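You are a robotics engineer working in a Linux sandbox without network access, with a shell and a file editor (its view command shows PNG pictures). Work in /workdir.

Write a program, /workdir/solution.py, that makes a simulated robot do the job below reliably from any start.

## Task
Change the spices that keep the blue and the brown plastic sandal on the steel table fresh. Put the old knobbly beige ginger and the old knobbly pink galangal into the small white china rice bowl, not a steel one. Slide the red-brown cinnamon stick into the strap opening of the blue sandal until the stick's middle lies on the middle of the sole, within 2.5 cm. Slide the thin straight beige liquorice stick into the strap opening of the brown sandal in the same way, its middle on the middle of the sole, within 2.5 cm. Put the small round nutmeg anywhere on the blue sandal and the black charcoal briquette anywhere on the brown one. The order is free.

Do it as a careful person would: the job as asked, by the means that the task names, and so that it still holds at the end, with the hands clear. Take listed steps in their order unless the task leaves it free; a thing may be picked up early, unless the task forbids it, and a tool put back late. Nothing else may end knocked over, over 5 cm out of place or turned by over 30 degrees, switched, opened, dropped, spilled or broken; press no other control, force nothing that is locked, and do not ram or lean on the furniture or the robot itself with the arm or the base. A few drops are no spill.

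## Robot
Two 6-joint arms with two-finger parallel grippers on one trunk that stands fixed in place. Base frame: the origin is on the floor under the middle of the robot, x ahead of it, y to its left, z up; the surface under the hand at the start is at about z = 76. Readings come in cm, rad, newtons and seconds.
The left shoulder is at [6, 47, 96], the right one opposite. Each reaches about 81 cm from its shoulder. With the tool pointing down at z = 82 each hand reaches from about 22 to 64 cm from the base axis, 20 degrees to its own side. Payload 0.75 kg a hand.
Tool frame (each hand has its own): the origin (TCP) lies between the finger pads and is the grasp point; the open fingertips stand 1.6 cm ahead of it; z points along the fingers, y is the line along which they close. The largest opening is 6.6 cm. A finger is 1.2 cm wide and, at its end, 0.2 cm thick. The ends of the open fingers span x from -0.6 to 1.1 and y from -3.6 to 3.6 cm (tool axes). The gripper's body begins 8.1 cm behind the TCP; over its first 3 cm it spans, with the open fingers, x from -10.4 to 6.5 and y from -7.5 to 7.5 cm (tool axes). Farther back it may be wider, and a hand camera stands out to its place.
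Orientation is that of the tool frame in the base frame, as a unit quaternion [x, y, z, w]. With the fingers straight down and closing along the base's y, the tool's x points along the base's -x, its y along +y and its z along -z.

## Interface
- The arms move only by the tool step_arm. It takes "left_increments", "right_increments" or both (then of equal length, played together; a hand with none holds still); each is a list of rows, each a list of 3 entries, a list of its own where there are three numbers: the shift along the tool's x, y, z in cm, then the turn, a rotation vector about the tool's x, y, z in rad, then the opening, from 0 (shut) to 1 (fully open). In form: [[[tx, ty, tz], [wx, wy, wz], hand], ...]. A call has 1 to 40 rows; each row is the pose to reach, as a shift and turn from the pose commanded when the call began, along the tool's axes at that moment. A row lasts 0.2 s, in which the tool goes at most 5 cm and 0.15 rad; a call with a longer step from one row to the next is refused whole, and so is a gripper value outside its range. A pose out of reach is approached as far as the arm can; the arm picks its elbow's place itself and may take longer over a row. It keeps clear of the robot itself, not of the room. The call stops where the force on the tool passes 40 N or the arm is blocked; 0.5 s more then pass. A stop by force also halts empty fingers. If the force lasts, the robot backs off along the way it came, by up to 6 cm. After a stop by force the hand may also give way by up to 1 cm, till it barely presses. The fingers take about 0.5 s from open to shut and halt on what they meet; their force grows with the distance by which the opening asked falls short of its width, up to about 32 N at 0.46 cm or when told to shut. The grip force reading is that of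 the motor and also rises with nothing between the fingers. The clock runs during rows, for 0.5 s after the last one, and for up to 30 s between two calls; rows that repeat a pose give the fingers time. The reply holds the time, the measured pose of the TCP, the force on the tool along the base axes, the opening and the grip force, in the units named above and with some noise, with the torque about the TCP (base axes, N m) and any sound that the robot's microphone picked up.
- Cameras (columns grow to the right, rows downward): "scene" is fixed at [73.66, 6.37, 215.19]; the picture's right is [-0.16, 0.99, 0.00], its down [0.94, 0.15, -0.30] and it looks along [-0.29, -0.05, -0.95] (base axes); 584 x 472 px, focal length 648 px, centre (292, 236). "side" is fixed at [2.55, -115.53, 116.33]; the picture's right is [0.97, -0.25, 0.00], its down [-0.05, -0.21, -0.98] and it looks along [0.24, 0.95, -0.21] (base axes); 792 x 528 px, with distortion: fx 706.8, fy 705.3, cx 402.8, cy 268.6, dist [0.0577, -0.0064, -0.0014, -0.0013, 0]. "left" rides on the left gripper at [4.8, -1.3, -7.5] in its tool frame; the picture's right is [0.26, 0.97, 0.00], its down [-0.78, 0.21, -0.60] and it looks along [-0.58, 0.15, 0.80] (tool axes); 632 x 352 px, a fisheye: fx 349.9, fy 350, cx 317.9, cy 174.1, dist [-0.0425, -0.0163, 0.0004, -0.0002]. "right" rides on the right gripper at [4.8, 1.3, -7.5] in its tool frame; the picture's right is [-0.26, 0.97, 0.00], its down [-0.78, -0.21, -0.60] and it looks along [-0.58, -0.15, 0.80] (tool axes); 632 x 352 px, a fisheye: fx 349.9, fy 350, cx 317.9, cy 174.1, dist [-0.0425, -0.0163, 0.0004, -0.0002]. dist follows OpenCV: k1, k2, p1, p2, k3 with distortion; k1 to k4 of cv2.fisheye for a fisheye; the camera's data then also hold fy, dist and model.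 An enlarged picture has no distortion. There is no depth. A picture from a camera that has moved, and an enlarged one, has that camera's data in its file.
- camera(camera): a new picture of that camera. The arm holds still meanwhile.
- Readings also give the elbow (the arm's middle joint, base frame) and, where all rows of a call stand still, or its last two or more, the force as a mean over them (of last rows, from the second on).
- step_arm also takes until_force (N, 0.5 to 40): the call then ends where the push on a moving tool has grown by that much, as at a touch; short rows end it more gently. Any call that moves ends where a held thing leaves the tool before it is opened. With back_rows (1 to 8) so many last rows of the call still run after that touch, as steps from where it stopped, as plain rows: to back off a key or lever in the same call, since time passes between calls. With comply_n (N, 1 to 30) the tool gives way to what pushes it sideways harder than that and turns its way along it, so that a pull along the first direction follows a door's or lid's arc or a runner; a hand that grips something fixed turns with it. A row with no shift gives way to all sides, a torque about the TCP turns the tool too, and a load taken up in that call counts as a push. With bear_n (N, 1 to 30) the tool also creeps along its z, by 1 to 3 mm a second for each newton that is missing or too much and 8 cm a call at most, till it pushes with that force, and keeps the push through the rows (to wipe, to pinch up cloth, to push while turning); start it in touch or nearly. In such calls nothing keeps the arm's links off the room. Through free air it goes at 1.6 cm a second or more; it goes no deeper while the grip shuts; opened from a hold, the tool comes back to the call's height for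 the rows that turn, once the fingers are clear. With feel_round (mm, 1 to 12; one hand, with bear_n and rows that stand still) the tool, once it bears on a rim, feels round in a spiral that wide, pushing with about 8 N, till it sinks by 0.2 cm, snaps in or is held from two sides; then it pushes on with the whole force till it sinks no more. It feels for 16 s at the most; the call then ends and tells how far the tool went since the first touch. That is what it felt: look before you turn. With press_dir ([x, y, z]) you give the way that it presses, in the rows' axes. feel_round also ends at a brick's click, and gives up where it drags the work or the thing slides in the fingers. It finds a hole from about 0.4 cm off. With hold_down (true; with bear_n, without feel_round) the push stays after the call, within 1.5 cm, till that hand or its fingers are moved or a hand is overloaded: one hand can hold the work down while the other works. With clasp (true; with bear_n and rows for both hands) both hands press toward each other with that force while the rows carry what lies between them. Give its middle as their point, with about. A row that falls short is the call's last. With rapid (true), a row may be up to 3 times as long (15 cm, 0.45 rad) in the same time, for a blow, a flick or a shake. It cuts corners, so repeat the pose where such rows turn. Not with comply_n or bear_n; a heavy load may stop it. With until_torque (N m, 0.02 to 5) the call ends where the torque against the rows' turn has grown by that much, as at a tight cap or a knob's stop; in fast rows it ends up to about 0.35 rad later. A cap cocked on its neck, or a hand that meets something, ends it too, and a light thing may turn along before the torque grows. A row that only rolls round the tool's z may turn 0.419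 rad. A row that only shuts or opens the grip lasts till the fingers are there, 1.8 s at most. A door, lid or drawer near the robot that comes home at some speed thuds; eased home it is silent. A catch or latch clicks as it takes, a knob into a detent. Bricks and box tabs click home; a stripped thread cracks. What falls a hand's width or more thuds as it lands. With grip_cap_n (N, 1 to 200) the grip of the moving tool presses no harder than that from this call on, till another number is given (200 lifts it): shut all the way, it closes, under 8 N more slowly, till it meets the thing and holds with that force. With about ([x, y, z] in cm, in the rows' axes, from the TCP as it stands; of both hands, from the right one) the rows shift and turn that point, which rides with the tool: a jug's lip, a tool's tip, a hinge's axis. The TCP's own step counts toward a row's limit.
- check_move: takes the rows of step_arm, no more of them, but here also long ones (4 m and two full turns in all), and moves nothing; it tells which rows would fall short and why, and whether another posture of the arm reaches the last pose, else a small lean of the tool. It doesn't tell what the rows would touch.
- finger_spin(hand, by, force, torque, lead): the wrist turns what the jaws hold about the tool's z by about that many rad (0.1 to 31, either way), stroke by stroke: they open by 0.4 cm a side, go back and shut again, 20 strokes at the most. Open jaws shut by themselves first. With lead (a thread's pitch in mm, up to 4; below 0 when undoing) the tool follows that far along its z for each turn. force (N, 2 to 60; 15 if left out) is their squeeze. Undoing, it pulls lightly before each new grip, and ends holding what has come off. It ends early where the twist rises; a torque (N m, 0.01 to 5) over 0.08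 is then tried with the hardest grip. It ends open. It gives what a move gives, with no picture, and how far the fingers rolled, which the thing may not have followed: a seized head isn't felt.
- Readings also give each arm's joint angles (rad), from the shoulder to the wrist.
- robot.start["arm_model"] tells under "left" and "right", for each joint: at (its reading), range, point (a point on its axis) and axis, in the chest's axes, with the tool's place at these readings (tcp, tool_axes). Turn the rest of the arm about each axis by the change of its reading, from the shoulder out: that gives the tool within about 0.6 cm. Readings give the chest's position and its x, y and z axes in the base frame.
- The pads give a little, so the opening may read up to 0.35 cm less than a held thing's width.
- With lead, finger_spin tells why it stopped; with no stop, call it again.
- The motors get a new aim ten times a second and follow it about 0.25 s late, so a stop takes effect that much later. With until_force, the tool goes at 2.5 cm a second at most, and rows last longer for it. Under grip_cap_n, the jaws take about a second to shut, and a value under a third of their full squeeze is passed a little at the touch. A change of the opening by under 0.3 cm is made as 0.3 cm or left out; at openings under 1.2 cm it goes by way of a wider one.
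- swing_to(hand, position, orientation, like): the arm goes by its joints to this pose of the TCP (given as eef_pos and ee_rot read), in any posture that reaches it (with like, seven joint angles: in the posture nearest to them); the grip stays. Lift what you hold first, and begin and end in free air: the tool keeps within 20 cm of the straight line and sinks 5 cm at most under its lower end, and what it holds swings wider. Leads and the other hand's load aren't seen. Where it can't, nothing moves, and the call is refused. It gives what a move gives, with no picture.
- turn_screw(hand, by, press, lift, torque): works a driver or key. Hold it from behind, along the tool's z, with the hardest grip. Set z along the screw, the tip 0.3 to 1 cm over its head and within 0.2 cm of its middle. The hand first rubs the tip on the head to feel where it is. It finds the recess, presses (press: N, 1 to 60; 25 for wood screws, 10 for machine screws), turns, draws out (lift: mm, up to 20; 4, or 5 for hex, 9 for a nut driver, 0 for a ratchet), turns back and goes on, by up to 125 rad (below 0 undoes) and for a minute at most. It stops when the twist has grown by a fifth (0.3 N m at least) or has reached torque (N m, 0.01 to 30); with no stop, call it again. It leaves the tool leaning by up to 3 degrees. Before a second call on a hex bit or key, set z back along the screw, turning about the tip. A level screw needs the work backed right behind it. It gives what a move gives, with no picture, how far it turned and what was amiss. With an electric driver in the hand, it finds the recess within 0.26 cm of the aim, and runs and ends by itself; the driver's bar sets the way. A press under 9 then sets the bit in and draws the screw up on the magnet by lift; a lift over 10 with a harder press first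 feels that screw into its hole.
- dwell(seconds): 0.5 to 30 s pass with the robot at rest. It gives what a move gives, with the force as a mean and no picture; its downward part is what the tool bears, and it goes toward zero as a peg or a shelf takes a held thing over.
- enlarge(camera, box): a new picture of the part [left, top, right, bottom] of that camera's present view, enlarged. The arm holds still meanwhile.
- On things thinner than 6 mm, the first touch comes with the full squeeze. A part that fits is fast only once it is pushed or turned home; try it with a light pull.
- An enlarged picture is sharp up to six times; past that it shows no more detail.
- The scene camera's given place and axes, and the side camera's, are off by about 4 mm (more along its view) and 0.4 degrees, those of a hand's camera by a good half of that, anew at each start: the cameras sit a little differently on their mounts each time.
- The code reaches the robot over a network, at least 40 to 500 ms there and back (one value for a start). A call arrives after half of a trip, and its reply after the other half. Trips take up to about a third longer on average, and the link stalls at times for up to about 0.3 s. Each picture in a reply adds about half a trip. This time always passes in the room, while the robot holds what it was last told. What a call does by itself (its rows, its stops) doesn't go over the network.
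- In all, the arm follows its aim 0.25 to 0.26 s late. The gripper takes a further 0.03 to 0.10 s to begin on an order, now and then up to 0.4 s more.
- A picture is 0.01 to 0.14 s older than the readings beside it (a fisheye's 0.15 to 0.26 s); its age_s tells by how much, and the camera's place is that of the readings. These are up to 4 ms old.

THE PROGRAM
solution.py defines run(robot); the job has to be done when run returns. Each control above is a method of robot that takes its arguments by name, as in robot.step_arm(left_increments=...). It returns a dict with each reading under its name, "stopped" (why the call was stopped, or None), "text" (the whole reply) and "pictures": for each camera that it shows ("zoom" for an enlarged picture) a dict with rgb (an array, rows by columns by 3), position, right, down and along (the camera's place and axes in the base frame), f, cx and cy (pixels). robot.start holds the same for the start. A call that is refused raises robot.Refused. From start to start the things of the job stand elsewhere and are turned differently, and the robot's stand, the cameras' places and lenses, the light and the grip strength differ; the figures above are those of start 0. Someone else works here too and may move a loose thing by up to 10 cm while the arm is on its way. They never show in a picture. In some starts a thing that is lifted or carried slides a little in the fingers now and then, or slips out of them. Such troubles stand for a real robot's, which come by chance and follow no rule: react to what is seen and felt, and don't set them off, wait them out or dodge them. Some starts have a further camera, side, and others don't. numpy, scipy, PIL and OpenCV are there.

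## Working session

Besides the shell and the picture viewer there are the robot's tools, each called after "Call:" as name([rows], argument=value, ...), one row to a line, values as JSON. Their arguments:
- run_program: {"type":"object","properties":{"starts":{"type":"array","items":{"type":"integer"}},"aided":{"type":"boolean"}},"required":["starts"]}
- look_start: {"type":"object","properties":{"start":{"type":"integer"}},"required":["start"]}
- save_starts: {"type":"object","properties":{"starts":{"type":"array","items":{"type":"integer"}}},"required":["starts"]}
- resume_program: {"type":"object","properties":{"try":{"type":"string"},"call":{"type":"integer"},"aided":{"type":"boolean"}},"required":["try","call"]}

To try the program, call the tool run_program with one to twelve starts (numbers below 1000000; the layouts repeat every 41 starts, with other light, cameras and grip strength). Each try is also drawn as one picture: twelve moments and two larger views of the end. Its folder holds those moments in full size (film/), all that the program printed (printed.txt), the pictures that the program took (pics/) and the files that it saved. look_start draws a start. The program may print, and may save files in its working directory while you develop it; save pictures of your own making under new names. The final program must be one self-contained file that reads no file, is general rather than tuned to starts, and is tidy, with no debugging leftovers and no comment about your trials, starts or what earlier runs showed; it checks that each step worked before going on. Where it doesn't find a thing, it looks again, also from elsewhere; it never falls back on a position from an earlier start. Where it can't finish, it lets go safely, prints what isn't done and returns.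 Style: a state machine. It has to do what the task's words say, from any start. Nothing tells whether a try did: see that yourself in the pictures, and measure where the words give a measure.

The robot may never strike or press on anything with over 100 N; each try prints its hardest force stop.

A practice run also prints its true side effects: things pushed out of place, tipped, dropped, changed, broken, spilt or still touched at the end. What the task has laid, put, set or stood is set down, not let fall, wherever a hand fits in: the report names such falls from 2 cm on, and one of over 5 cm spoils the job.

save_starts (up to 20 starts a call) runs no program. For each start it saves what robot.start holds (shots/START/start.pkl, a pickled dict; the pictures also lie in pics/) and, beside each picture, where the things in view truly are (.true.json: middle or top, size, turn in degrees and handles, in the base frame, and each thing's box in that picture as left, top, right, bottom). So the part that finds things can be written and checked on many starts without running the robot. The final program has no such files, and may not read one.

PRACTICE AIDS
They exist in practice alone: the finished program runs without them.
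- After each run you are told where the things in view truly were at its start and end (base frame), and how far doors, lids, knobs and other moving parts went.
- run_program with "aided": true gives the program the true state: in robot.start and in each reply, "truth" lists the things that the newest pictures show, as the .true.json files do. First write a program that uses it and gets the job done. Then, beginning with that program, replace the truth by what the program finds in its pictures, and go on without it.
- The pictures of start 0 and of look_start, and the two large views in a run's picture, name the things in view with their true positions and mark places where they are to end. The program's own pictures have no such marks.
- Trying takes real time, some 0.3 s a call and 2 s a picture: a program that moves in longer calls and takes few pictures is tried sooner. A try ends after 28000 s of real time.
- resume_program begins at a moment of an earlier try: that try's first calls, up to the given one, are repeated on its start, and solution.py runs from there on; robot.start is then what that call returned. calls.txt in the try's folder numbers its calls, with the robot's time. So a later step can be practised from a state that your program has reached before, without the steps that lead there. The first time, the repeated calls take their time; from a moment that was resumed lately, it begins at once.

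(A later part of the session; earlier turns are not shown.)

```bash
cd /workdir; cat src/p1_core.py src/p2_space.py
```

```text
"""Change the spices on the blue and the brown sandal.

The program is a state machine (class Job).  It surveys the table with the scene camera, chooses
a thing that is not yet where it belongs, plans a grasp and a way that keep clear of the two
machines, aims with the hand's camera, carries the thing, sets it down and surveys again, until
the pictures show that all six things are in place.  Lengths are in cm, angles in rad.
"""
import contextlib
import copy
import enum
import itertools
from collections import Counter, defaultdict
from dataclasses import dataclass, replace

import cv2
import numpy as np
from scipy import ndimage
from scipy.optimize import least_squares
from scipy.spatial.transform import Rotation

# ------------------------------------------------------------------------------------------------
# The things of the job and their shapes
# ------------------------------------------------------------------------------------------------

TABLE = 76.0
SOLE = TABLE + 1.8
BOWL_RIM = TABLE + 5.6
BOWL_WALL = np.array([(0, 0.5), (2.3, 0.6), (3.7, 1.7), (4.7, 3.5), (5.15, 5.5)])  # radius, height
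HALF_SOLE = np.array([(-12.7, 2.1), (-12.2, 3.05), (-11.0, 3.55), (0, 4.5), (3, 4.7), (7, 4.5),
                      (10, 4.2), (11.5, 3.3), (12.45, 1.8), (12.8, 0.3)])  # along, half width
STRAP_FROM, STRAP_TO, STRAP_HEIGHT = 1.1, 7.1, 4.2

ROOTS = ("galangal", "ginger")
STICKS = ("liquorice", "cinnamon")
SANDALS = ("blue sandal", "brown sandal")
LIGHT = ROOTS + ("liquorice", "nutmeg", "bowl")  # these can be lost in glare
GOAL = {"galangal": "bowl", "ginger": "bowl", "liquorice": "brown sandal", "cinnamon": "blue sandal",
        "nutmeg": "blue sandal", "charcoal": "brown sandal"}


@dataclass(frozen=True)
class Shape:
    """Size of a thing that is carried, and how the fingers treat it."""
    length: float
    width: float
    height: float
    openings: tuple
    squeeze: float


SHAPES = {"ginger": Shape(7.1, 2.2, 2.1, (5.8, 5.0), 14),
          "galangal": Shape(6.1, 2.3, 2.3, (5.4, 4.4), 14),
          "cinnamon": Shape(8.0, 1.4, 1.0, (4.2, 3.0), 11),
          "liquorice": Shape(7.1, 1.0, 0.9, (4.0, 2.8), 11),
          "nutmeg": Shape(2.6, 2.0, 1.9, (4.8, 3.8), 11),
          "charcoal": Shape(4.0, 3.5, 9.0, (6.6, 5.8), 16)}
FALLEN_CHARCOAL = Shape(9.0, 4.0, 3.5, (6.6, 6.0), 16)


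@dataclass(frozen=True)
class Thing:
    """Where a thing lies: its middle, its heading and the height of what it rests on.

    A thing that is only expected there, and was not seen there yet, is not `sure`.  One that a hand's camera found
    where the scene camera does not make it out is `faint`."""
    name: str
    x: float
    y: float
    yaw: float = 0.0
    floor: float = TABLE
    fallen: bool = False
    sure: bool = True
    faint: bool = False

    @property
    def shape(self):
        return FALLEN_CHARCOAL if self.fallen else SHAPES[self.name]

    @property
    def upright(self):
        return self.name == "charcoal" and not self.fallen

    @property
    def xy(self):
        return np.array([self.x, self.y])

    @property
    def centre(self):
        return np.array([self.x, self.y, self.floor + self.shape.height / 2])

    @property
    def axis(self):
        return np.array([np.cos(self.yaw), np.sin(self.yaw), 0.0])

    def to_local(self, xy):
        """Along and across this thing, from its middle."""
        return (np.asarray(xy)[..., :2] - self.xy) @ turn(2, self.yaw)[:2, :2]

    def to_world(self, along, across=0.0):
        return self.xy + turn(2, self.yaw)[:2, :2] @ (along, across)

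    def balls(self):
        """Spheres (x, y, z, radius) about the middle that fill the thing."""
        s = self.shape
        if self.upright:
            return np.array([(0, 0, z, 2.0) for z in np.linspace(-2.6, 2.6, 4)])
        radius = s.width / 2
        reach = s.length / 2 - radius
        return np.array([(x, 0, 0, radius) for x in np.linspace(-reach, reach, 5)])


# ------------------------------------------------------------------------------------------------
# Geometry and the arms
# ------------------------------------------------------------------------------------------------

UP = np.array([0.0, 0.0, 1.0])
FINGERS_DOWN = np.diag([-1.0, 1.0, -1.0])
FULL_OPENING = 6.6
FINGER_TIP, FINGER_MIDDLE = 1.6, 0.25  # the tips' z and the pads' x in the tool frame
JOINTS = [0, 1, 3, 4, 5, 6]


def turn(axis, angle):
    """Rotation matrices about x, y or z for an angle or an array of them."""
    angle = np.asarray(angle, float)
    i, j = (axis + 1) % 3, (axis + 2) % 3
    out = np.zeros(angle.shape + (3, 3))
    out[..., axis, axis] = 1
    out[..., i, i] = out[..., j, j] = np.cos(angle)
    out[..., j, i] = np.sin(angle)
    out[..., i, j] = -np.sin(angle)
    return out


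def apply(rot, vec):
    return (rot @ np.asarray(vec, float)[..., None])[..., 0]


def rotvec(rot):
    return Rotation.from_matrix(rot).as_rotvec()


def norm(vec):
    return np.linalg.norm(vec, axis=-1)


def wrap(angle, period=2 * np.pi):
    return (angle + period / 2) % period - period / 2


def combinations(*choices):
    """One array for each list of choices; together they run through all combinations."""
    return np.array(list(itertools.product(*choices)), float).T


def finger_balls():
    """Spheres of one finger, with y counted from its pad; the first six are its tip."""
    levels = [(1.35, 0.6, 0.25), (0.55, 0.9, 0.35), (-0.6, 1.35, 0.55), (-2.0, 1.85, 0.8),
              (-3.5, 2.4, 1.1), (-5.0, 3.0, 1.4), (-6.8, 2.4, 1.6)]
    return np.array([(FINGER_MIDDLE * (z > -3) + side * (half - r), r, z, r)
                     for z, half, r in levels for side in (-1, 1)])


class Arm:
    """Kinematics of one arm and the spheres that stand for it in collision checks."""

    FINGER = finger_balls()
    TIPS = 12
    LINKS = [(0.0, 4.0), (0.12, 3.7), (0.24, 3.7), (0.36, 3.6), (0.5, 3.0), (0.66, 3.0), (0.82, 3.2),
             (1.0, 4.2)]  # from the wrist to the elbow: share of the way, radius

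    def __init__(self, name, start):
        model = start["arm_model"][name]
        points = np.array(model["point"])[JOINTS] + start["chest position"]
        axes = np.array(model["axis"])[JOINTS]
        self.name = name
        self.sign = np.sign(axes[0, 2])
        self.shoulder = points[1]
        self.upper, self.fore = norm(points[2] - points[1]), norm(points[4] - points[2])
        self.hand = norm(np.array(model["tcp"]) + start["chest position"] - points[4])
        self.kink = np.arccos((points[2, 2] - points[1, 2]) / self.upper) - model["at"][1]
        if (points[2] - points[1])[:2] @ (points[4] - points[1])[:2] < 0:
            self.kink = -self.kink - 2 * model["at"][1]
        self.low, self.high = np.array(model["range"])[JOINTS].T + np.array([[0.03], [-0.03]])
        self.low[2], self.low[4] = self.kink + 0.3, 0.25  # neither stretched nor a straight wrist
        body = [(x, y, -8.7, 2.0) for x in (-1.6, 1.6) for y in np.linspace(-6, 6, 6)]
        body += [(5.5, 1.4 * self.sign, -8.4, 1.4), (0, 0, -11.5, 3.2), (0, 0, -15.3, 3.7),
                 (-5, 0, -12, 2.1), (-8.6, 0.7, -11.3, 2.7), (-8.6, -0.7, -11.3, 2.7)]
        self.body = np.array(body)

    def frames(self, q):
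        """TCP, tool axes, elbow and wrist for joint angles (..., 6)."""
        q = np.asarray(q, float)
        waist = turn(2, self.sign * q[..., 0])
        elbow = self.shoulder + self.upper * (waist @ turn(1, q[..., 1] + self.kink))[..., 2]
        rot = waist @ turn(1, q[..., 1] + q[..., 2])
        wrist = elbow + self.fore * rot[..., 2]
        rot = rot @ turn(2, self.sign * q[..., 3]) @ turn(1, q[..., 4]) @ turn(2, self.sign * q[..., 5])
        return wrist + self.hand * rot[..., 2], rot, elbow, wrist

    def pose(self, q):
        return self.frames(q)[:2]

    def solve(self, pos, rot):
        """Joint angles for tool poses, elbow up, and whether they lie in the working range."""
        w = pos - self.hand * rot[..., 2] - self.shoulder
        out = np.hypot(w[..., 0], w[..., 1])
        cosine = (out ** 2 + w[..., 2] ** 2 - self.upper ** 2 - self.fore ** 2) / (2 * self.upper * self.fore)
        bend = np.arccos(np.clip(cosine, -1, 1))
        lean = np.arctan2(out, w[..., 2]) - np.arctan2(self.fore * np.sin(bend),
                                                       self.upper + self.fore * np.cos(bend))
        waist = np.arctan2(w[..., 1], w[..., 0])
        m = np.swapaxes(turn(2, waist) @ turn(1, lean + bend), -1, -2) @ rot
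        q = np.stack([self.sign * waist, lean - self.kink, bend + self.kink,
                      self.sign * np.arctan2(m[..., 1, 2], m[..., 0, 2]),
                      np.arccos(np.clip(m[..., 2, 2], -1, 1)),
                      self.sign * np.arctan2(m[..., 2, 1], -m[..., 2, 0])], -1)
        return q, np.all((q >= self.low) & (q <= self.high), -1)

    def strain(self, q):
        """A cost that grows near a straight wrist and the joints' stops, and steeply near full stretch."""
        room = np.minimum(q - self.low, self.high - q)
        stretch = 350 * np.maximum(self.low[2] + 0.26 - q[..., 2], 0) ** 2
        return stretch + np.maximum(0, 1 - room / (0.2, 0.12, 0.38, 0.6, 0.4, 0.35)) ** 2 @ (1, 1, 4, 1, 1, 1)

    def balls(self, q, opening, load=None):
        """Centres (n, k, 3) and radii: finger tips, load, rest of the hand, arm."""
        pos, rot, elbow, wrist = self.frames(q)
        fingers = np.repeat(self.FINGER, 2, 0)
        sides = np.resize([1.0, -1.0], len(fingers))
        parts = [fingers[:self.TIPS], np.zeros((0, 4)) if load is None else load, fingers[self.TIPS:], self.body]
        balls = np.concatenate(parts)
        side = np.concatenate([sides[:self.TIPS], np.zeros(len(parts[1])), sides[self.TIPS:],
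                               np.zeros(len(self.body))])
        local = np.repeat(balls[None, :, :3], len(pos), 0)
        moved = side != 0
        local[:, moved, 1] = side[moved] * (balls[moved, 1] + np.reshape(opening, (-1, 1)) / 2)
        share, radius = np.array(self.LINKS).T
        fore = wrist[:, None] + share[:, None] * (elbow - wrist)[:, None]
        upper = elbow[:, None] + np.array([[0.2], [0.4]]) * (self.shoulder - elbow)[:, None]
        centres = np.concatenate([pos[:, None] + local @ np.swapaxes(rot, 1, 2), fore, upper], 1)
        return centres, np.concatenate([balls[:, 3], radius, (4.0, 4.0)])

    def self_clearance(self, q):
        """Distance of the hand's camera mount from the forearm."""
        pos, rot, elbow, wrist = self.frames(q)
        mount = pos + apply(rot, self.body[-1, :3] * (1, 0, 1)) - wrist
        line = (elbow - wrist) / self.fore
        along = np.clip((mount * line).sum(-1), 0, self.fore)
        return norm(mount - along[..., None] * line) - 6.5


# ------------------------------------------------------------------------------------------------
# Free space
# ------------------------------------------------------------------------------------------------

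WHEEL_HEIGHT, WHEEL_RADIUS = TABLE + 28.5, 17.0

# Parts of the machines, in x and y from the wheel's middle or the shaver's spindle, z above the table.
# Boxes: two corners.  Rods: two ends and a radius.  Discs: middle, axis, radius, half thickness.
PRESS = {"boxes": [((-15, 1.7, 0), (9.5, 23.7, 1.7)), ((-5.2, 4.2, 0), (5.2, 21.4, 36)),
                   ((-26.5, 8.2, 23.5), (30, 17.2, 27.3)), ((-16, 8.5, 0), (-5, 17, 11.5))],
         "rods": [((0, 0, 11.5), (0, -6.1, 11.5), 1.4), ((-5, 5, 14), (-18, 8.7, 24), 0.6),
                  ((-5, 20.5, 14), (-18, 16.7, 24), 0.6)],
         "discs": [((0, 0, 28.5), 1, 18.0, 1.1)]}
SHAVER = {"boxes": [((-12, -10.8, 0), (12, 10.8, 1.7)), ((-1.5, -13, 37), (9, 8, 44)),
                    ((-11, -70, 0), (25, -20, 32))],
          "rods": [((0, 0, 30), (0, 0, 48), 1.3), ((-3, 0, 47), (3, 0, 47), 3.0),
                   ((6.5, 9.3, 0), (6.5, 9.3, 17), 1.7), ((6.5, 9.3, 17), (6.5, 6.5, 24), 1.7),
                   ((6.5, 6.5, 24), (6.5, 6.5, 42), 1.9), ((6.5, -8, 0), (6.5, -8, 42), 3.0),
                   ((0, -13, 29), (0, -22, 29), 2.0)],
          "discs": [((-1.5, 0, 7), 2, 8.8, 2.0), ((-1.5, 0, 3.5), 2, 7.3, 1.5), ((0, 0, 19.1), 2, 5.7, 3.6),
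                    ((0, 0, 30.5), 2, 4.2, 1.0), ((0, -13.4, 40), 1, 13.0, 1.3)]}
PLATFORM = ((-30, -62, -10), (18, 62, 7.5))
COLUMN_RADIUS = 8.5  # the room that the robot keeps round the column under each shoulder
SHAVER_FROM_WHEEL, TABLE_EDGE_FROM_WHEEL = np.array([-3.0, -59.3]), 35.0


def outside(*gaps):
    """Signed distance from a shape whose extent along each of its axes is passed by these gaps."""
    widest = gaps[0]
    for gap in gaps[1:]:
        widest = np.maximum(widest, gap)
    return np.sqrt(sum(np.maximum(gap, 0) ** 2 for gap in gaps)) + np.minimum(widest, 0)


def segment_distance(coords, a, b):
    a, line = np.asarray(a, float), np.subtract(b, a)
    share = np.clip(sum((c - s) * d for c, s, d in zip(coords, a, line)) / max(line @ line, 1e-9), 0, 1)
    return np.sqrt(sum((c - s - share * d) ** 2 for c, s, d in zip(coords, a, line)))


def sandal_frame(sandal, x, y):
    c, s = np.cos(sandal.yaw), np.sin(sandal.yaw)
    return c * (x - sandal.x) + s * (y - sandal.y), c * (y - sandal.y) - s * (x - sandal.x)


def sole_gap(sandal, x, y):
    """How far a point lies outside the sole's outline; below zero on the sole."""
    along, across = sandal_frame(sandal, x, y)
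    return np.maximum(np.abs(along) - 12.75, np.abs(across) - np.interp(along, *HALF_SOLE[:-2].T))


class Space:
    """A grid of the distance to the nearest obstacle; table and soles are reckoned apart."""

    ORIGIN, SIZE, STEP, RANGE = np.array([4.0, -82.0, TABLE - 1]), (84, 160, 62), 0.7, 8.0

    def __init__(self, table_edge):
        self.grid = np.full([int(s / self.STEP) for s in self.SIZE], self.RANGE, np.float32)
        self.table_edge, self.sandals = table_edge, []

    def stamp(self, low, high, distance, margin=0.0):
        first = np.maximum(((np.asarray(low) - self.RANGE - self.ORIGIN) / self.STEP).astype(int), 0)
        last = np.minimum(((np.asarray(high) + self.RANGE - self.ORIGIN) / self.STEP).astype(int) + 1,
                          self.grid.shape)
        if np.all(last > first):
            coords = np.ix_(*[(o + self.STEP * np.arange(a, b)).astype(np.float32)
                              for o, a, b in zip(self.ORIGIN, first, last)])
            part = self.grid[tuple(slice(a, b) for a, b in zip(first, last))]
            np.minimum(part, distance(*coords) - margin, out=part, casting="unsafe")

    def add_box(self, low, high, margin):
        self.stamp(low, high, lambda *c: outside(*[np.maximum(a - v, v - b) for v, a, b in zip(c, low, high)]),
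                   margin)

    def add_rod(self, a, b, radius, margin=0.0):
        self.stamp(np.minimum(a, b) - radius, np.maximum(a, b) + radius,
                   lambda *c: segment_distance(c, a, b) - radius, margin)

    def add_disc(self, centre, axis, radius, half, margin):
        def distance(*coords):
            offs = [v - c for v, c in zip(coords, centre)]
            along = offs.pop(axis)
            return outside(np.hypot(*offs) - radius, np.abs(along) - half)
        extent = np.where(np.arange(3) == axis, half, radius)
        self.stamp(centre - extent, centre + extent, distance, margin)

    def add_machine(self, parts, xy, margin=0.6):
        base = np.array([xy[0], xy[1], TABLE])
        for low, high in parts.get("boxes", ()):
            self.add_box(base + low, base + high, margin)
        for a, b, radius in parts.get("rods", ()):
            self.add_rod(base + a, base + b, radius, margin)
        for centre, axis, radius, half in parts.get("discs", ()):
            self.add_disc(base + centre, axis, radius, half, margin)

    def add_thing(self, thing):
        base = np.array([thing.x, thing.y, TABLE])
        if thing.name in SANDALS:
            def strap(x, y, z):
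                along, across = sandal_frame(thing, x, y)
                arch = outside(np.abs(across) - 2.3, z - (SOLE + STRAP_HEIGHT - 2.5)) - 2.5
                return outside(arch, np.maximum(STRAP_FROM - along, along - STRAP_TO))
            self.stamp(base - (9, 9, 0), base + (9, 9, 6), strap, 0.1)
            self.sandals.append(thing)
        elif thing.name == "bowl":
            def wall(x, y, z):
                coords = np.hypot(x - thing.x, y - thing.y), z - TABLE
                return np.min([segment_distance(coords, a, b) for a, b in zip(BOWL_WALL, BOWL_WALL[1:])], 0)
            self.stamp(base - (5.4, 5.4, 0), base + (5.4, 5.4, 5.6), wall, 0.25)
        elif thing.upright:
            self.add_disc(thing.centre, 2, 2.0, 4.5, 0.5)
        else:
            balls = thing.balls()
            reach = balls[-1, 0] * thing.axis
            self.add_rod(thing.centre - reach, thing.centre + reach, balls[0, 3], 0.1)

    def add_arm(self, arm, q):
        centres, radii = arm.balls(q[None], FULL_OPENING)
        for centre, radius in zip(centres[0], radii):
            if radius > 1:
                self.add_rod(centre, centre, radius, 2.0)
        self.add_rod(arm.shoulder, arm.frames(q)[2], 4.0, 2.0)

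    def distance(self, points):
        index = np.moveaxis((points - self.ORIGIN) / self.STEP, -1, 0)
        return ndimage.map_coordinates(self.grid, index, order=1, mode="nearest")

    def sight_is_free(self, points, eyes):
        """Whether nothing stands between these points and eyes, leaving out the points' first 3 cm."""
        rays = eyes - points
        length = norm(rays)[..., None]
        return np.all([self.distance(points + rays * np.minimum(way / length, 1)) > 0
                       for way in np.arange(3, 50, 2.5)], 0)

    def sole_distance(self, points):
        x, y, z = np.moveaxis(points, -1, 0)
        return np.min([outside(sole_gap(s, x, y), z - SOLE) for s in self.sandals]
                      + [np.full(x.shape, self.RANGE)], 0)

    def clearance(self, arm, q, opening, load=None, floor=None):
        """The least room round the arm; finger tips and load may touch what is no higher than floor."""
        points, radii = arm.balls(np.atleast_2d(q), opening, load)
        table, soles = points[..., 2] - TABLE, self.sole_distance(points)
        if floor is not None:
            low = arm.TIPS + (0 if load is None else len(load))
            table[:, :low] = self.RANGE
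            if floor > TABLE + 1:
                soles[:, :low] = self.RANGE
        room = (np.minimum(self.distance(points), np.minimum(table, soles)) - radii).min(1)
        return np.minimum(room, 3 * arm.self_clearance(np.atleast_2d(q)))


# ------------------------------------------------------------------------------------------------
# Ways through free space
# ------------------------------------------------------------------------------------------------

JOINT_SWEEP = np.array([55, 55, 40, 20, 20, 11])  # about how far the hand goes for 1 rad of each joint
EDGE_MARGIN = 7.0


def travel_height(load):
    """The TCP's height on its way, empty or with a load given by its spheres in the tool frame."""
    return TABLE + (16 if load is None else 8.5 + (load[:, 2] + load[:, 3]).max())


def joint_line(a, b, step=1.2):
    return np.linspace(a, b, int(norm((b - a) * JOINT_SWEEP) / step) + 2)


class Wayfinder:
    """Finds a way in joint space: up, across and down if that is free, else by two random trees.

    A load is kept low and well over the table, so that it stays within reach should it slip."""

    def __init__(self, space, arm, opening, load=None):
        self.arm, self.loaded = arm, load is not None
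        self.room = lambda q: space.clearance(arm, q, opening, load)
        self.height = travel_height(load)
        self.front = space.table_edge + EDGE_MARGIN if self.loaded else -np.inf
        self.rng = np.random.default_rng(0)

    def rise(self, q):
        """Joint angles that take the hand from q toward the travel height, as far as it is free."""
        pos, rot = self.arm.pose(q)
        best, best_gain = q[None], 0.0
        inward = (self.arm.shoulder - pos) * (1, 1, 0) / norm((self.arm.shoulder - pos)[:2])
        for way in (UP, UP - rot[:, 2], UP + inward, -rot[:, 2], 0.5 * UP + inward, UP - inward):
            points = pos + np.arange(13)[:, None] * way / norm(way)
            qs, ok = self.arm.solve(points, rot)
            room = self.room(qs)
            ok &= (room >= np.minimum(room[0] - 0.1, 2.5)) & (points[:, 2] <= self.height + 1)
            ok &= points[:, 0] >= min(pos[0], self.front) - 0.3
            ok[1:] &= np.abs(np.diff(qs, axis=0)).max(1) < 0.3
            ok[0] = True
            count = len(ok) if ok.all() else int(np.argmin(ok))
            gain = points[count - 1, 2] - pos[2] + 2 * (min(room[count - 1], 3) - min(room[0], 3))
            gain += 4 * (self.arm.strain(qs[0]) - self.arm.strain(qs[:count]).mean())
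            if gain > best_gain + 0.5:
                best, best_gain = np.vstack([q, qs[1:count]]), gain
        return best

    def find(self, start, goal):
        """Joint angles from start to goal in small steps, or None."""
        out, back = self.rise(start), self.rise(goal)
        for margin, leeway, rounds in ((3.0, 1.0, 150), (1.8, 3.0, 300), (0.7, 4.0, 400), (0.7, 12.0, 400)):
            middle = self.connect(out[-1], back[-1], margin, leeway, rounds)
            if middle is not None:
                corners = np.vstack([out[:-1], middle, back[-2::-1]]) if len(back) > 1 \
                    else np.vstack([out[:-1], middle])
                return np.vstack([start] + [joint_line(a, b, 0.5)[1:] for a, b in zip(corners, corners[1:])])
        return None

    def connect(self, start, goal, margin, leeway, rounds):
        """Corners of a way that keeps a margin from all obstacles and within a leeway of the travel height."""
        ends = np.array([start, goal])
        end_room = self.room(ends) - 0.15
        end_x, _, end_z = self.arm.pose(ends)[0].T
        lowest = min(end_z.min(), self.height) - min(leeway, 5)
        highest = max(end_z.max(), self.height) + 2 * leeway if self.loaded else np.inf

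        def free(a, b):
            """The part of the line from a toward b that is free."""
            qs = joint_line(a, b)
            x, _, z = self.arm.pose(qs)[0].T
            away = np.maximum(norm((qs[:, None] - ends) * JOINT_SWEEP) - 2, 0)
            ok = self.room(qs) >= np.minimum(margin, (end_room + 0.1 * away).min(1))
            ok &= (z >= lowest) & (z <= highest)
            ok &= x >= np.minimum(self.front, (end_x + 0.25 * away).min(1)) - leeway + 0.5
            return qs if ok.all() else qs[:max(int(np.argmin(ok)) - 1, 0)]

        def joined(a, b):
            part = free(a, b)
            return len(part) > 0 and np.allclose(part[-1], b)

        if joined(start, goal):
            return ends
        trees = [([start], [0]), ([goal], [0])]
        for count, aim in enumerate(self.aims(ends, leeway)[:rounds]):
            for second, (nodes, parents) in enumerate(trees[::1 if count % 2 else -1]):
                near = int(np.argmin(norm((np.array(nodes) - aim) * JOINT_SWEEP)))
                part = free(nodes[near], aim)
                if len(part) < 2:
                    break
                nodes.append(part[-1])
                parents.append(near)
                if second and np.allclose(part[-1], aim):
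                    return self.shorten(self.branch(*trees[0])[::-1] + self.branch(*trees[1])[1:], joined)
                aim = part[-1]
        return None

    def aims(self, ends, leeway):
        """Joint angles, drawn at random, toward which the trees grow."""
        low = np.maximum(ends.min(0) - (0.3, 0.7, 0.2, 0.6, 0.5, 1.0), self.arm.low)
        high = np.minimum(ends.max(0) + (0.3, 0.1, 0.8, 0.6, 0.5, 1.0), self.arm.high)
        low[2], high[2] = max(low[2], 0.9), max(high[2], 1.4)
        q = self.rng.uniform(low, high, (3000, 6))
        if not self.loaded:
            return q
        pos, rot = self.arm.pose(q)
        pos[:, 2] = self.height + leeway * self.rng.uniform(-0.3, 1.5, len(q))
        q, ok = self.arm.solve(pos, rot)
        return q[ok & (pos[:, 0] > self.front - leeway)]

    @staticmethod
    def branch(nodes, parents):
        index = [len(nodes) - 1]
        while index[-1]:
            index.append(parents[index[-1]])
        return [nodes[i] for i in index]

    def shorten(self, corners, joined):
        path = np.vstack([corners[0]] + [joint_line(a, b, 4.0)[1:] for a, b in zip(corners, corners[1:])])
        for _ in range(60):
            i, j = np.sort(self.rng.integers(len(path), size=2))
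            if j > i + 1 and joined(path[i], path[j]):
                path = np.vstack([path[:i], joint_line(path[i], path[j], 4.0), path[j + 1:]])
        return path
```

```bash
cd /workdir; cat src/p3_plan.py
```

```text
# ------------------------------------------------------------------------------------------------
# Grasps and places
# ------------------------------------------------------------------------------------------------

class Batch:
    """A dataclass of arrays with one row for each candidate."""

    def take(self, index):
        return replace(self, **{k: v[index] for k, v in vars(self).items() if isinstance(v, np.ndarray)})


@dataclass
class Grasps(Batch):
    """Tool poses in the frame of the thing as it lies in the hand.

    On the table that frame is the thing's own, turned by `spin`; the shutting fingers turn it further
    by `skew` about `anchor`.  `way_out` leads from the grasp to where the hand hovers."""
    spin: np.ndarray
    skew: np.ndarray
    anchor: np.ndarray
    pos: np.ndarray
    rot: np.ndarray
    way_out: np.ndarray
    opening: np.ndarray
    cost: np.ndarray

    def route(self, thing):
        """TCP points (..., 3, 3) and tool axes from the grasp on this thing out to the hover."""
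        heading = turn(2, thing.yaw + self.spin + self.skew)
        pos = thing.centre + apply(turn(2, thing.yaw + self.spin), self.anchor) + apply(heading, self.pos - self.anchor)
        points = pos[..., None, :] + apply(heading[..., None, :, :], self.way_out)
        return points, np.broadcast_to((heading @ self.rot)[..., None, :, :], points.shape + (3,))

    def load(self, thing):
        """The thing's spheres in the tool frame, for a single grasp."""
        balls = thing.balls()
        return np.column_stack([(balls[:, :3] - self.pos) @ self.rot, balls[:, 3]])


@dataclass
class Places(Batch):
    """Poses in which a thing may be let go: its middle, its axes and the height of what bears it.

    A stick comes in along `slide`, from where its nose is still clear of the strap.  To let the hand
    lean less or more, its nose may be raised by the angles `nose_up` at the slide's end and start."""
    pos: np.ndarray
    rot: np.ndarray
    cost: np.ndarray
    floor: float
    slide: np.ndarray = None
    nose_up: np.ndarray = None

    def moved(self, before, after):
        """A single place, carried along with its goal from one pose to another."""
        rot = turn(2, wrap(after.yaw - before.yaw))
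        pos = np.append(after.xy, 0) + rot @ (self.pos - np.append(before.xy, 0))
        return replace(self, pos=pos, rot=rot @ self.rot, slide=None if self.slide is None else rot @ self.slide)

    def expected(self, thing, others):
        """The thing as it should lie after being let go at a single place."""
        yaw = np.arctan2(self.rot[1, 0], self.rot[0, 0])
        thing = replace(thing, x=self.pos[0], y=self.pos[1], yaw=yaw, sure=False, faint=False)
        return replace(thing, floor=floor_under(thing, others))

    def route(self, thing, grasp):
        """TCP points and tool axes from the place out to the hover, for a single grasp."""
        pos, rot = self.held(thing, grasp, 0 if self.slide is None else self.nose_up[..., 0])
        if self.slide is None:
            lift = 2.5 if thing.name in ROOTS else 0.8 if thing.name in STICKS else 1.5
            points = pos[..., None, :] + way_out(rot, lift)
            return points, np.broadcast_to(rot[..., None, :, :], points.shape + (3,))
        start, start_rot = self.held(thing, grasp, self.nose_up[..., 1])
        start = start - self.slide
        return (np.stack([pos, pos + 0.6 * UP, start + 0.8 * UP, start + 4.5 * UP], -2),
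                np.stack([rot, rot, start_rot, start_rot], -3))

    def held(self, thing, grasp, nose_up):
        """The tool's pose with the thing at its place, tipped about the grip, neither sinking into the floor."""
        across = np.cross(self.rot[..., 0], UP)
        tipped = Rotation.from_rotvec(across * np.asarray(nose_up)[..., None]).as_matrix() @ self.rot
        pos = self.pos + apply(self.rot, grasp.anchor) + apply(tipped, grasp.pos - grasp.anchor)
        rot = tipped @ grasp.rot
        dip = thing.shape.length / 2 * np.abs(np.sin(nose_up)) + grasp.anchor[0] * np.sin(nose_up)
        sunk = self.floor + tip_depth(rot, release_opening(thing)) - 0.25 - pos[..., 2]
        return pos + np.maximum(sunk, dip)[..., None] * UP, rot


@dataclass
class Shoves(Batch):
    """Tool poses, in a sandal's frame, with the fingers a gap before the edge of the strap on which they will push."""
    pos: np.ndarray
    rot: np.ndarray
    opening: np.ndarray
    gap: np.ndarray
    cost: np.ndarray

    def route(self, sandal):
        """TCP points and tool axes from before the strap out to the hover."""
        heading = turn(2, sandal.yaw)
        rot = heading @ self.rot
        points = (np.append(sandal.xy, SOLE) + apply(heading, self.pos))[..., None, :] + way_out(rot, 1.5)
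        return points, np.broadcast_to(rot[..., None, :, :], points.shape + (3,))


def way_out(rot, lift, level=0.0):
    """Offsets of the TCP: none, up by lift, then back along the tool (or level, as that goes to 1)."""
    back = -rot[..., 2] * (1 - np.multiply.outer(level, 0.8 * UP))
    up = np.broadcast_to(np.multiply.outer(lift, UP), back.shape)
    return np.stack([0 * up, up, up + 4.5 * back / norm(back)[..., None]], -2)


def tip_depth(rot, opening):
    """How far the lowest corner of the finger tips lies under the TCP."""
    down = -rot[..., 2, :]
    return (down[..., 0] * FINGER_MIDDLE + 0.6 * np.abs(down[..., 0]) + down[..., 2] * FINGER_TIP
            + (opening / 2 + 0.2) * np.abs(down[..., 1]))


def release_opening(thing):
    return min(thing.shape.width + (2.2 if thing.name in ROOTS else 1.5), FULL_OPENING)


def sample(wide, count, *ranges):
    """Values for some parameters, each given as (usual values, widest range or list of values)."""
    if not wide:
        return combinations(*[usual for usual, _ in ranges])
    rng = np.random.default_rng(1)
    return np.array([rng.choice(span, count) if isinstance(span, list) else rng.uniform(*span, count)
                     for _, span in ranges], float)


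def grasps_for(thing, wide):
    """The usual grasps of a thing, or a wide choice for tight spots."""
    s, rad, count = thing.shape, np.radians, 40000
    none, half_turns = ((0,), [0]), ((0, 180), [0, 180])
    any_turn, openings = (range(0, 360, 15), (0, 360)), (s.openings, (s.openings[1] - 0.4, FULL_OPENING))
    if thing.name in STICKS:
        end = -s.length / 2
        ranges = (half_turns, none, half_turns, (range(-50, 51, 10), list(range(-50, 51, 4))), ((0, -8, 8), [0, -8, 8]),
                  (s.openings, list(s.openings)), ((end + 1.3,), [end + 1.3, end + 1.0]), none)
        depth, gap, least_bite, count = 1.25, 0.0, 0.18, 3000
    elif thing.upright:
        ranges = (any_turn, none, none, (range(-70, 71, 10), (-88, 88)), ((0,), (-12, 12)),
                  openings, none, ((2.6,), (0, 3)))
        depth, gap, least_bite = 0.3, 0.0, -np.inf
    elif thing.name == "nutmeg":
        ranges = (any_turn, none, none, (range(-40, 41, 10), (-55, 55)), ((0, -8, 8), (-15, 15)),
                  (s.openings, (3.2, 4.8)), none, none)
        depth, gap, least_bite = 0.7, 0.1, 0.3
    else:
        ranges = (half_turns, ((0, -12, 12, -24, 24), (-48, 48)), none, (range(-60, 61, 10), (-72, 72)),
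                  ((0, -8, 8), (-18, 18)), openings, ((0,), (1.2 - s.length / 2, s.length / 2 - 1.2)), none)
        depth, gap, least_bite = 0.7, 0.15, 0.3
    spin, skew, flip, pitch, roll, opening, along, height, low = sample(wide, count, *ranges, ((0,), [0, 0, 1]))
    spin, skew, flip, pitch, roll = rad([spin, skew, flip, pitch, roll])
    anchor = np.stack([along, 0 * along, height], 1)
    rot = turn(0, roll) @ turn(1, pitch) @ FINGERS_DOWN @ turn(2, flip)
    pos = anchor - apply(rot, (FINGER_MIDDLE, 0, depth))
    sunk = gap + tip_depth(rot, opening) - pos[:, 2] - s.height / 2
    pos += ((sunk if thing.name in STICKS else np.maximum(sunk, 0)) / np.cos(roll))[:, None] * turn(0, roll)[..., 2]
    flat = turn(0, -roll)
    bite = tip_depth(flat @ rot, 0 * opening) - apply(flat, pos)[:, 2]
    pads = np.array([(FINGER_MIDDLE + side * (0.6 + 0.36 * back), y, FINGER_TIP - back)
                     for side in (-1, 0, 1) for y in (-0.5, 0.5) for back in (0, 1, 2, 3)])
    pads = pads * np.stack([np.ones_like(opening), opening, np.ones_like(opening)], 1)[:, None]
    pads = anchor[:, None] + apply(turn(2, skew)[:, None], (pos - anchor)[:, None] + apply(rot[:, None], pads))
    balls = thing.balls()
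    play = segment_distance(np.moveaxis(pads, -1, 0), balls[0, :3], balls[-1, :3]).min(1) - balls[0, 3]
    cost = 1.2 * pitch ** 2 + 20 * roll ** 2 + 4 * skew ** 2 + 0.3 * (flip > 0) + 0.3 * low
    cost += 2.5 * np.maximum(min(1.4, (s.openings[0] - 2 * balls[0, 3]) / 2) - play, 0) ** 2
    cost += 0.6 * np.maximum(s.openings[0] - opening, 0) / (s.openings[0] - s.openings[1])
    if thing.name in STICKS:
        cost += 2 * (1.3 - s.length / 2 - along)
    elif thing.upright:
        cost += 0.5 * np.abs(wrap(spin, np.pi / 3)) + 0.3 * np.abs(height - 2.6)
    else:
        cost += 0.5 * along ** 2 + 0.5 * wrap(spin, np.pi) ** 2
    grasps = Grasps(spin, skew, anchor, pos, rot, way_out(rot, 1.5 - low, low), opening, cost)
    return grasps.take((bite >= least_bite) & (play > 0.25))


def places_for(thing, things, wide):
    """The poses that put a thing where the task wants it."""
    s, goal, rad = thing.shape, things[GOAL[thing.name]], np.radians
    if thing.name in ROOTS:
        yaw, roll, pitch = rad(combinations(range(0, 360, 15), (0, -20, 20), (0, -15, 15)))
        others = [things[n] for n in ROOTS if n != thing.name and n in things and in_bowl(things[n], goal)]
        height = TABLE + (4.7 if others else 3.0) + 2.5 * np.abs(pitch)
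        pos = np.column_stack([np.tile(goal.xy, (len(yaw), 1)), height])
        return Places(pos, turn(2, yaw) @ turn(0, roll) @ turn(1, pitch), 3 * roll ** 2 + 10 * pitch ** 2, TABLE)
    if thing.name in STICKS:
        along, yaw, roll, last, first, gap = sample(
            wide, 8000, ((0, -0.6), (-1.3, 0)), ((0, -10, 10), (-24, 24)), (range(-36, 37, 12), (-56, 56)),
            ((0,), (-2, 13)), ((0,), (-20, 11)), ((1.6,), (0.7, 1.6)))
        yaw, roll, last, first = rad([yaw, roll, last, first])
        pos = np.append(goal.xy, SOLE + s.height / 2) + along[:, None] * goal.axis
        rot, cost = turn(2, goal.yaw + yaw) @ turn(0, roll), 1.6 * along ** 2 + 14 * yaw ** 2 + 4 * roll ** 2
        if is_threaded(thing, goal):
            return Places(pos, rot, cost, SOLE)
        slide = (along + s.length / 2 - STRAP_FROM + gap)[:, None] * goal.axis
        cost += 14 * last ** 2 + np.where(first > 0, 20, 8) * first ** 2 + (1.6 - gap) ** 2
        return Places(pos, rot, cost, SOLE, slide, np.column_stack([last, first]))
    spots = [(-8.4, 0, 0), (-7.4, 0, 0.4), (-9.4, 0, 1.0), (9.8, 0, 2.0 if thing.name == "charcoal" else 1.0)]
    if thing.name == "nutmeg":
        spots += [(-6.2, 0, 0.6), (-4, 2.2, 1.5), (-4, -2.2, 1.5)]
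    spots = [(*spot, rad(a)) for spot in spots for a in range(0, 360, 5 if wide else 15)]
    along, across, cost, yaw = np.array(spots).T
    pos = np.array([(*goal.to_world(a, b), SOLE + s.height / 2) for a, b in zip(along, across)])
    return Places(pos, turn(2, yaw), cost, SOLE)


def shoves_for(way):
    """The poses from which a sandal is slid so far toward its toe.  Open fingers side by side keep it straight."""
    sign, (edge, top) = np.sign(way), (STRAP_FROM, STRAP_HEIGHT) if way > 0 else (STRAP_TO, 0.8 * STRAP_HEIGHT)
    spin, pitch, opening, height, gap = combinations(range(0, 360, 10), range(-56, 57, 4), (1.3, 4.0), (1.0, 1.7, 2.3),
                                                     (1.1, 1.8, 2.5))
    rot = turn(2, np.radians(spin)) @ turn(1, np.radians(pitch)) @ FINGERS_DOWN
    back = (top - height - tip_depth(rot, opening)) / -rot[:, 2, 2]  # how far behind the TCP the edge meets the fingers
    girth = (1.1 + 0.36 * back) * np.abs(rot[:, 0, 0]) + (opening / 2 + 0.9 + 0.35 * back) * np.abs(rot[:, 0, 1])
    pos = np.outer(edge - sign * (girth + gap), (1, 0, 0)) + top * UP + back[:, None] * rot[..., 2]
    cost = 6 * np.maximum(-sign * rot[:, 0, 2], 0) ** 2 + 1.5 * (opening < 2) + 0.5 * height ** 2
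    return Shoves(pos - FINGER_MIDDLE * rot[..., 0], rot, opening, gap, cost).take((opening < 2) | (spin % 180 == 0))


def shoved(things, sandal, way):
    """All things as they should lie once a sandal, with what is on it, has slid so far toward its toe."""
    dx, dy, _ = way * sandal.axis
    return {name: replace(t, x=t.x + dx, y=t.y + dy, sure=False) if name == sandal.name or bearer_of(t, [sandal]) else t
            for name, t in things.items()}


def in_bowl(thing, bowl):
    return bowl is not None and thing.name in ROOTS and norm(thing.xy - bowl.xy) < 3.6


def is_threaded(thing, sandal):
    """Whether a thing is a stick that lies on the sole with one end under the strap."""
    if thing.name not in STICKS:
        return False
    tail, nose = sorted(tuple(sandal.to_local(thing.to_world(end * thing.shape.length / 2))) for end in (-1, 1))
    return tail[0] < STRAP_FROM < nose[0] and abs(nose[1]) < 4.6 and abs(tail[1] + nose[1]) / 2 < 3.5


def bearer_of(thing, things):
    """The bowl or the sandal on which a small thing lies, or None."""
    for other in things if thing.name in GOAL else ():
        if other.name == "bowl" and in_bowl(thing, other) or other.name in SANDALS and sole_gap(other, *thing.xy) < 0:
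            return other
    return None


def floor_under(thing, things):
    """The height of what bears a thing at this spot: the bowl, a sole or the table."""
    bearer = bearer_of(thing, things)
    return TABLE if bearer is None else TABLE + 1.3 if bearer.name == "bowl" else SOLE


@dataclass
class Plan:
    """One carry: which arm takes the thing how, and where it lets go; or one shove of a sandal."""
    arm: Arm
    grasp: Grasps | Shoves
    place: Places
    cost: float
    is_stop: bool = False  # the place is on the table, on the way to the goal
    is_nudge: bool = False  # the thing is under the strap and is only slid further
    picked_at: int = 0  # the grasp's entry in the hand's trail
    way: float = 0.0  # how far a sandal is shoved toward its toe


class Planner:
    """Chooses arm, grasp and place for a thing, with a stop on the table where one carry will not do."""

    STOP_COST, EASY = 4.0, 3.5

    def __init__(self, arms, spaces, things, failed=()):
        self.arms, self.spaces, self.things, self.failed = arms, spaces, things, failed
        self.front = next(iter(spaces.values())).table_edge + EDGE_MARGIN

    def reluctance(self, arm, thing, rots):
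        """A cost for grasps like those that have failed on the thing where it lies."""
        return sum(2.5 * np.exp(-((rots - rot) ** 2).sum((1, 2)) / 0.5) for name, xy, rot in self.failed
                   if name == arm.name and norm(xy - thing.xy) < 3)

    def route_cost(self, arm, route, opening, floor, cost, limit, load=None, loaded_from=0):
        """Adds the cost of each route to `cost`; infinite where out of reach, not free or over the limit."""
        q, ok = arm.solve(*route)
        cost = cost + arm.strain(q).max(1) + 0.4 * np.maximum(self.front - 3 - route[0][:, -1, 0], 0)
        alive = np.flatnonzero(ok.all(1) & (np.abs(np.diff(q, axis=1)).max((1, 2)) < 0.7) & (cost < limit))
        room, opening = np.full(len(q), np.inf), np.broadcast_to(opening, len(q))
        for i in range(q.shape[1]):
            if len(alive):
                room[alive] = np.minimum(room[alive], self.spaces[arm.name].clearance(
                    arm, q[alive, i], opening[alive], load if i >= loaded_from else None, floor))
                alive = alive[room[alive] > 0]
        out = np.full(len(q), np.inf)
        out[alive] = cost[alive] + 1.6 * np.maximum(1.8 - room[alive], 0) ** 2
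        return out

    def best_place(self, arm, thing, grasp, places, limit=np.inf):
        """Cost and pose of the best of these places for one grasp."""
        places = places.take(places.cost < limit)
        if not len(places.cost):
            return np.inf, None
        route = places.route(thing, grasp)
        tilt = 0.5 * (1 + route[1][:, 0, 2, 2])
        loaded_from = 2 if thing.name in ROOTS else 3 if thing.name in STICKS and places.floor == SOLE else 0
        cost = self.route_cost(arm, route, release_opening(thing), places.floor, places.cost + tilt, limit,
                               grasp.load(thing), loaded_from)
        index = int(np.argmin(cost))
        return cost[index], places.take(index)

    def direct(self, thing, places, wide, limit=np.inf):
        """The cheapest single carry under the limit, or None."""
        best, grasps = None, grasps_for(thing, wide)
        for arm in self.arms:
            if norm(places.pos[:, :2] - arm.shoulder[:2]).min() > arm.upper + arm.fore + arm.hand:
                continue
            route = grasps.route(thing)
            costs = self.route_cost(arm, route, grasps.opening, thing.floor,
                                    grasps.cost + self.reluctance(arm, thing, route[1][:, 0]), limit)
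            tried = []
            for index in np.argsort(costs):
                grasp = grasps.take(index)
                if costs[index] >= limit or len(tried) > 80:
                    break
                key = np.append(grasp.rot[2], 0.1 * grasp.anchor)
                if any(norm(key - other) < 0.025 for other in tried):
                    continue
                tried.append(key)
                cost, place = self.best_place(arm, thing, grasp, places, limit - costs[index])
                if costs[index] + cost < limit:
                    limit = costs[index] + cost
                    best = Plan(arm, grasp, place, limit)
        return best

    def to_goal(self, thing, limit=np.inf):
        best = self.direct(thing, places_for(thing, self.things, False), False, limit)
        if best is None or best.cost > self.EASY:
            best = self.direct(thing, places_for(thing, self.things, True), True,
                               best.cost if best else limit) or best
        return best

    def free_spots(self, thing):
        """Points of bare table, the roomiest and those nearest to both shoulders first."""
        x, y = combinations(np.arange(self.front - 1, 56, 1.5), np.arange(-30, 31, 1.5))
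        points = np.column_stack([x, y, np.full(len(x), TABLE + 1.5)])
        room = np.min([np.minimum(s.distance(points), s.sole_distance(points)) for s in self.spaces.values()], 0)
        far = np.max([norm(points - arm.shoulder) for arm in self.arms], 0)
        cost = np.where(room > 4.0, np.maximum(7 - room, 0) ** 2 + 0.5 * np.maximum(far - 58, 0), np.inf)
        spots = []
        for index in np.argsort(cost):
            if np.isfinite(cost[index]) and all(norm(points[index, :2] - s) > 5 for s in spots):
                spots.append(points[index, :2])
        return [s for s in spots if norm(s - thing.xy) > 3][:4]

    def stops(self, thing):
        """Places on the table, each costed with the carry from there to the goal."""
        rows = []
        for spot in self.free_spots(thing):
            for yaw in np.radians((0, 45, 90, 135) if thing.shape.length > 5 else (0,)):
                stop = replace(thing, x=spot[0], y=spot[1], yaw=yaw, floor=TABLE)
                onward = self.direct(stop, places_for(stop, self.things, False), False)
                if onward is None and yaw == 0:
                    onward = self.to_goal(stop)
                if onward:
                    turns = np.radians(np.arange(0, 360, 180 if thing.shape.length > 5 else 15))
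                    rows += [(*stop.centre, yaw + t, onward.cost + self.STOP_COST) for t in turns]
        rows = np.array(rows).reshape(-1, 5)
        return Places(rows[:, :3], turn(2, rows[:, 3]), rows[:, 4], TABLE)

    def has_room_to_slide(self, sandal, way):
        """Whether the sandal's leading end stays on bare table."""
        end = HALF_SOLE[HALF_SOLE[:, 0] * np.sign(way) > 10.5]
        x, y = np.transpose([sandal.to_world(along + step, side * across) for along, across in end
                             for side in (-1, 0, 1) for step in np.linspace(np.sign(way), way, 8)])
        points = np.column_stack([x, y, np.full(len(x), TABLE + 0.5)])
        return all(space.distance(points).min() > 0 and x.min() > space.table_edge + 1
                   and all(sole_gap(s, x, y).min() > 0 for s in space.sandals if s.name != sandal.name)
                   for space in self.spaces.values())

    def shove(self, sandal, way, later):
        """The best plan to slide a sandal so far toward its toe, or None; `later` are planners for its way."""
        shoves, plans = shoves_for(way), []
        for arm in self.arms if self.has_room_to_slide(sandal, way) else ():
            cost = shoves.cost + self.reluctance(arm, sandal, shoves.route(sandal)[1][:, 0])
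            for planner in (self, *later):
                route = shoves.route(planner.things[sandal.name])
                cost = planner.route_cost(arm, route, shoves.opening, SOLE, cost, np.inf)
            if np.isfinite(cost.min()):
                plans.append(Plan(arm, shoves.take(np.argmin(cost)), None, cost.min(), way=way))
        return min(plans, key=lambda plan: plan.cost, default=None)

    def plan(self, thing):
        best = self.to_goal(thing)
        if is_threaded(thing, self.things[GOAL[thing.name]]):
            return best and replace(best, is_nudge=True)
        if best is None or best.cost > self.STOP_COST + 1:
            stops = self.stops(thing)
            for wide in (False, True):
                if len(stops.cost) and (best is None or best.cost > self.STOP_COST + wide * self.EASY):
                    first = self.direct(thing, stops, wide, best.cost if best else np.inf)
                    best = replace(first, is_stop=True) if first else best
        return best
```

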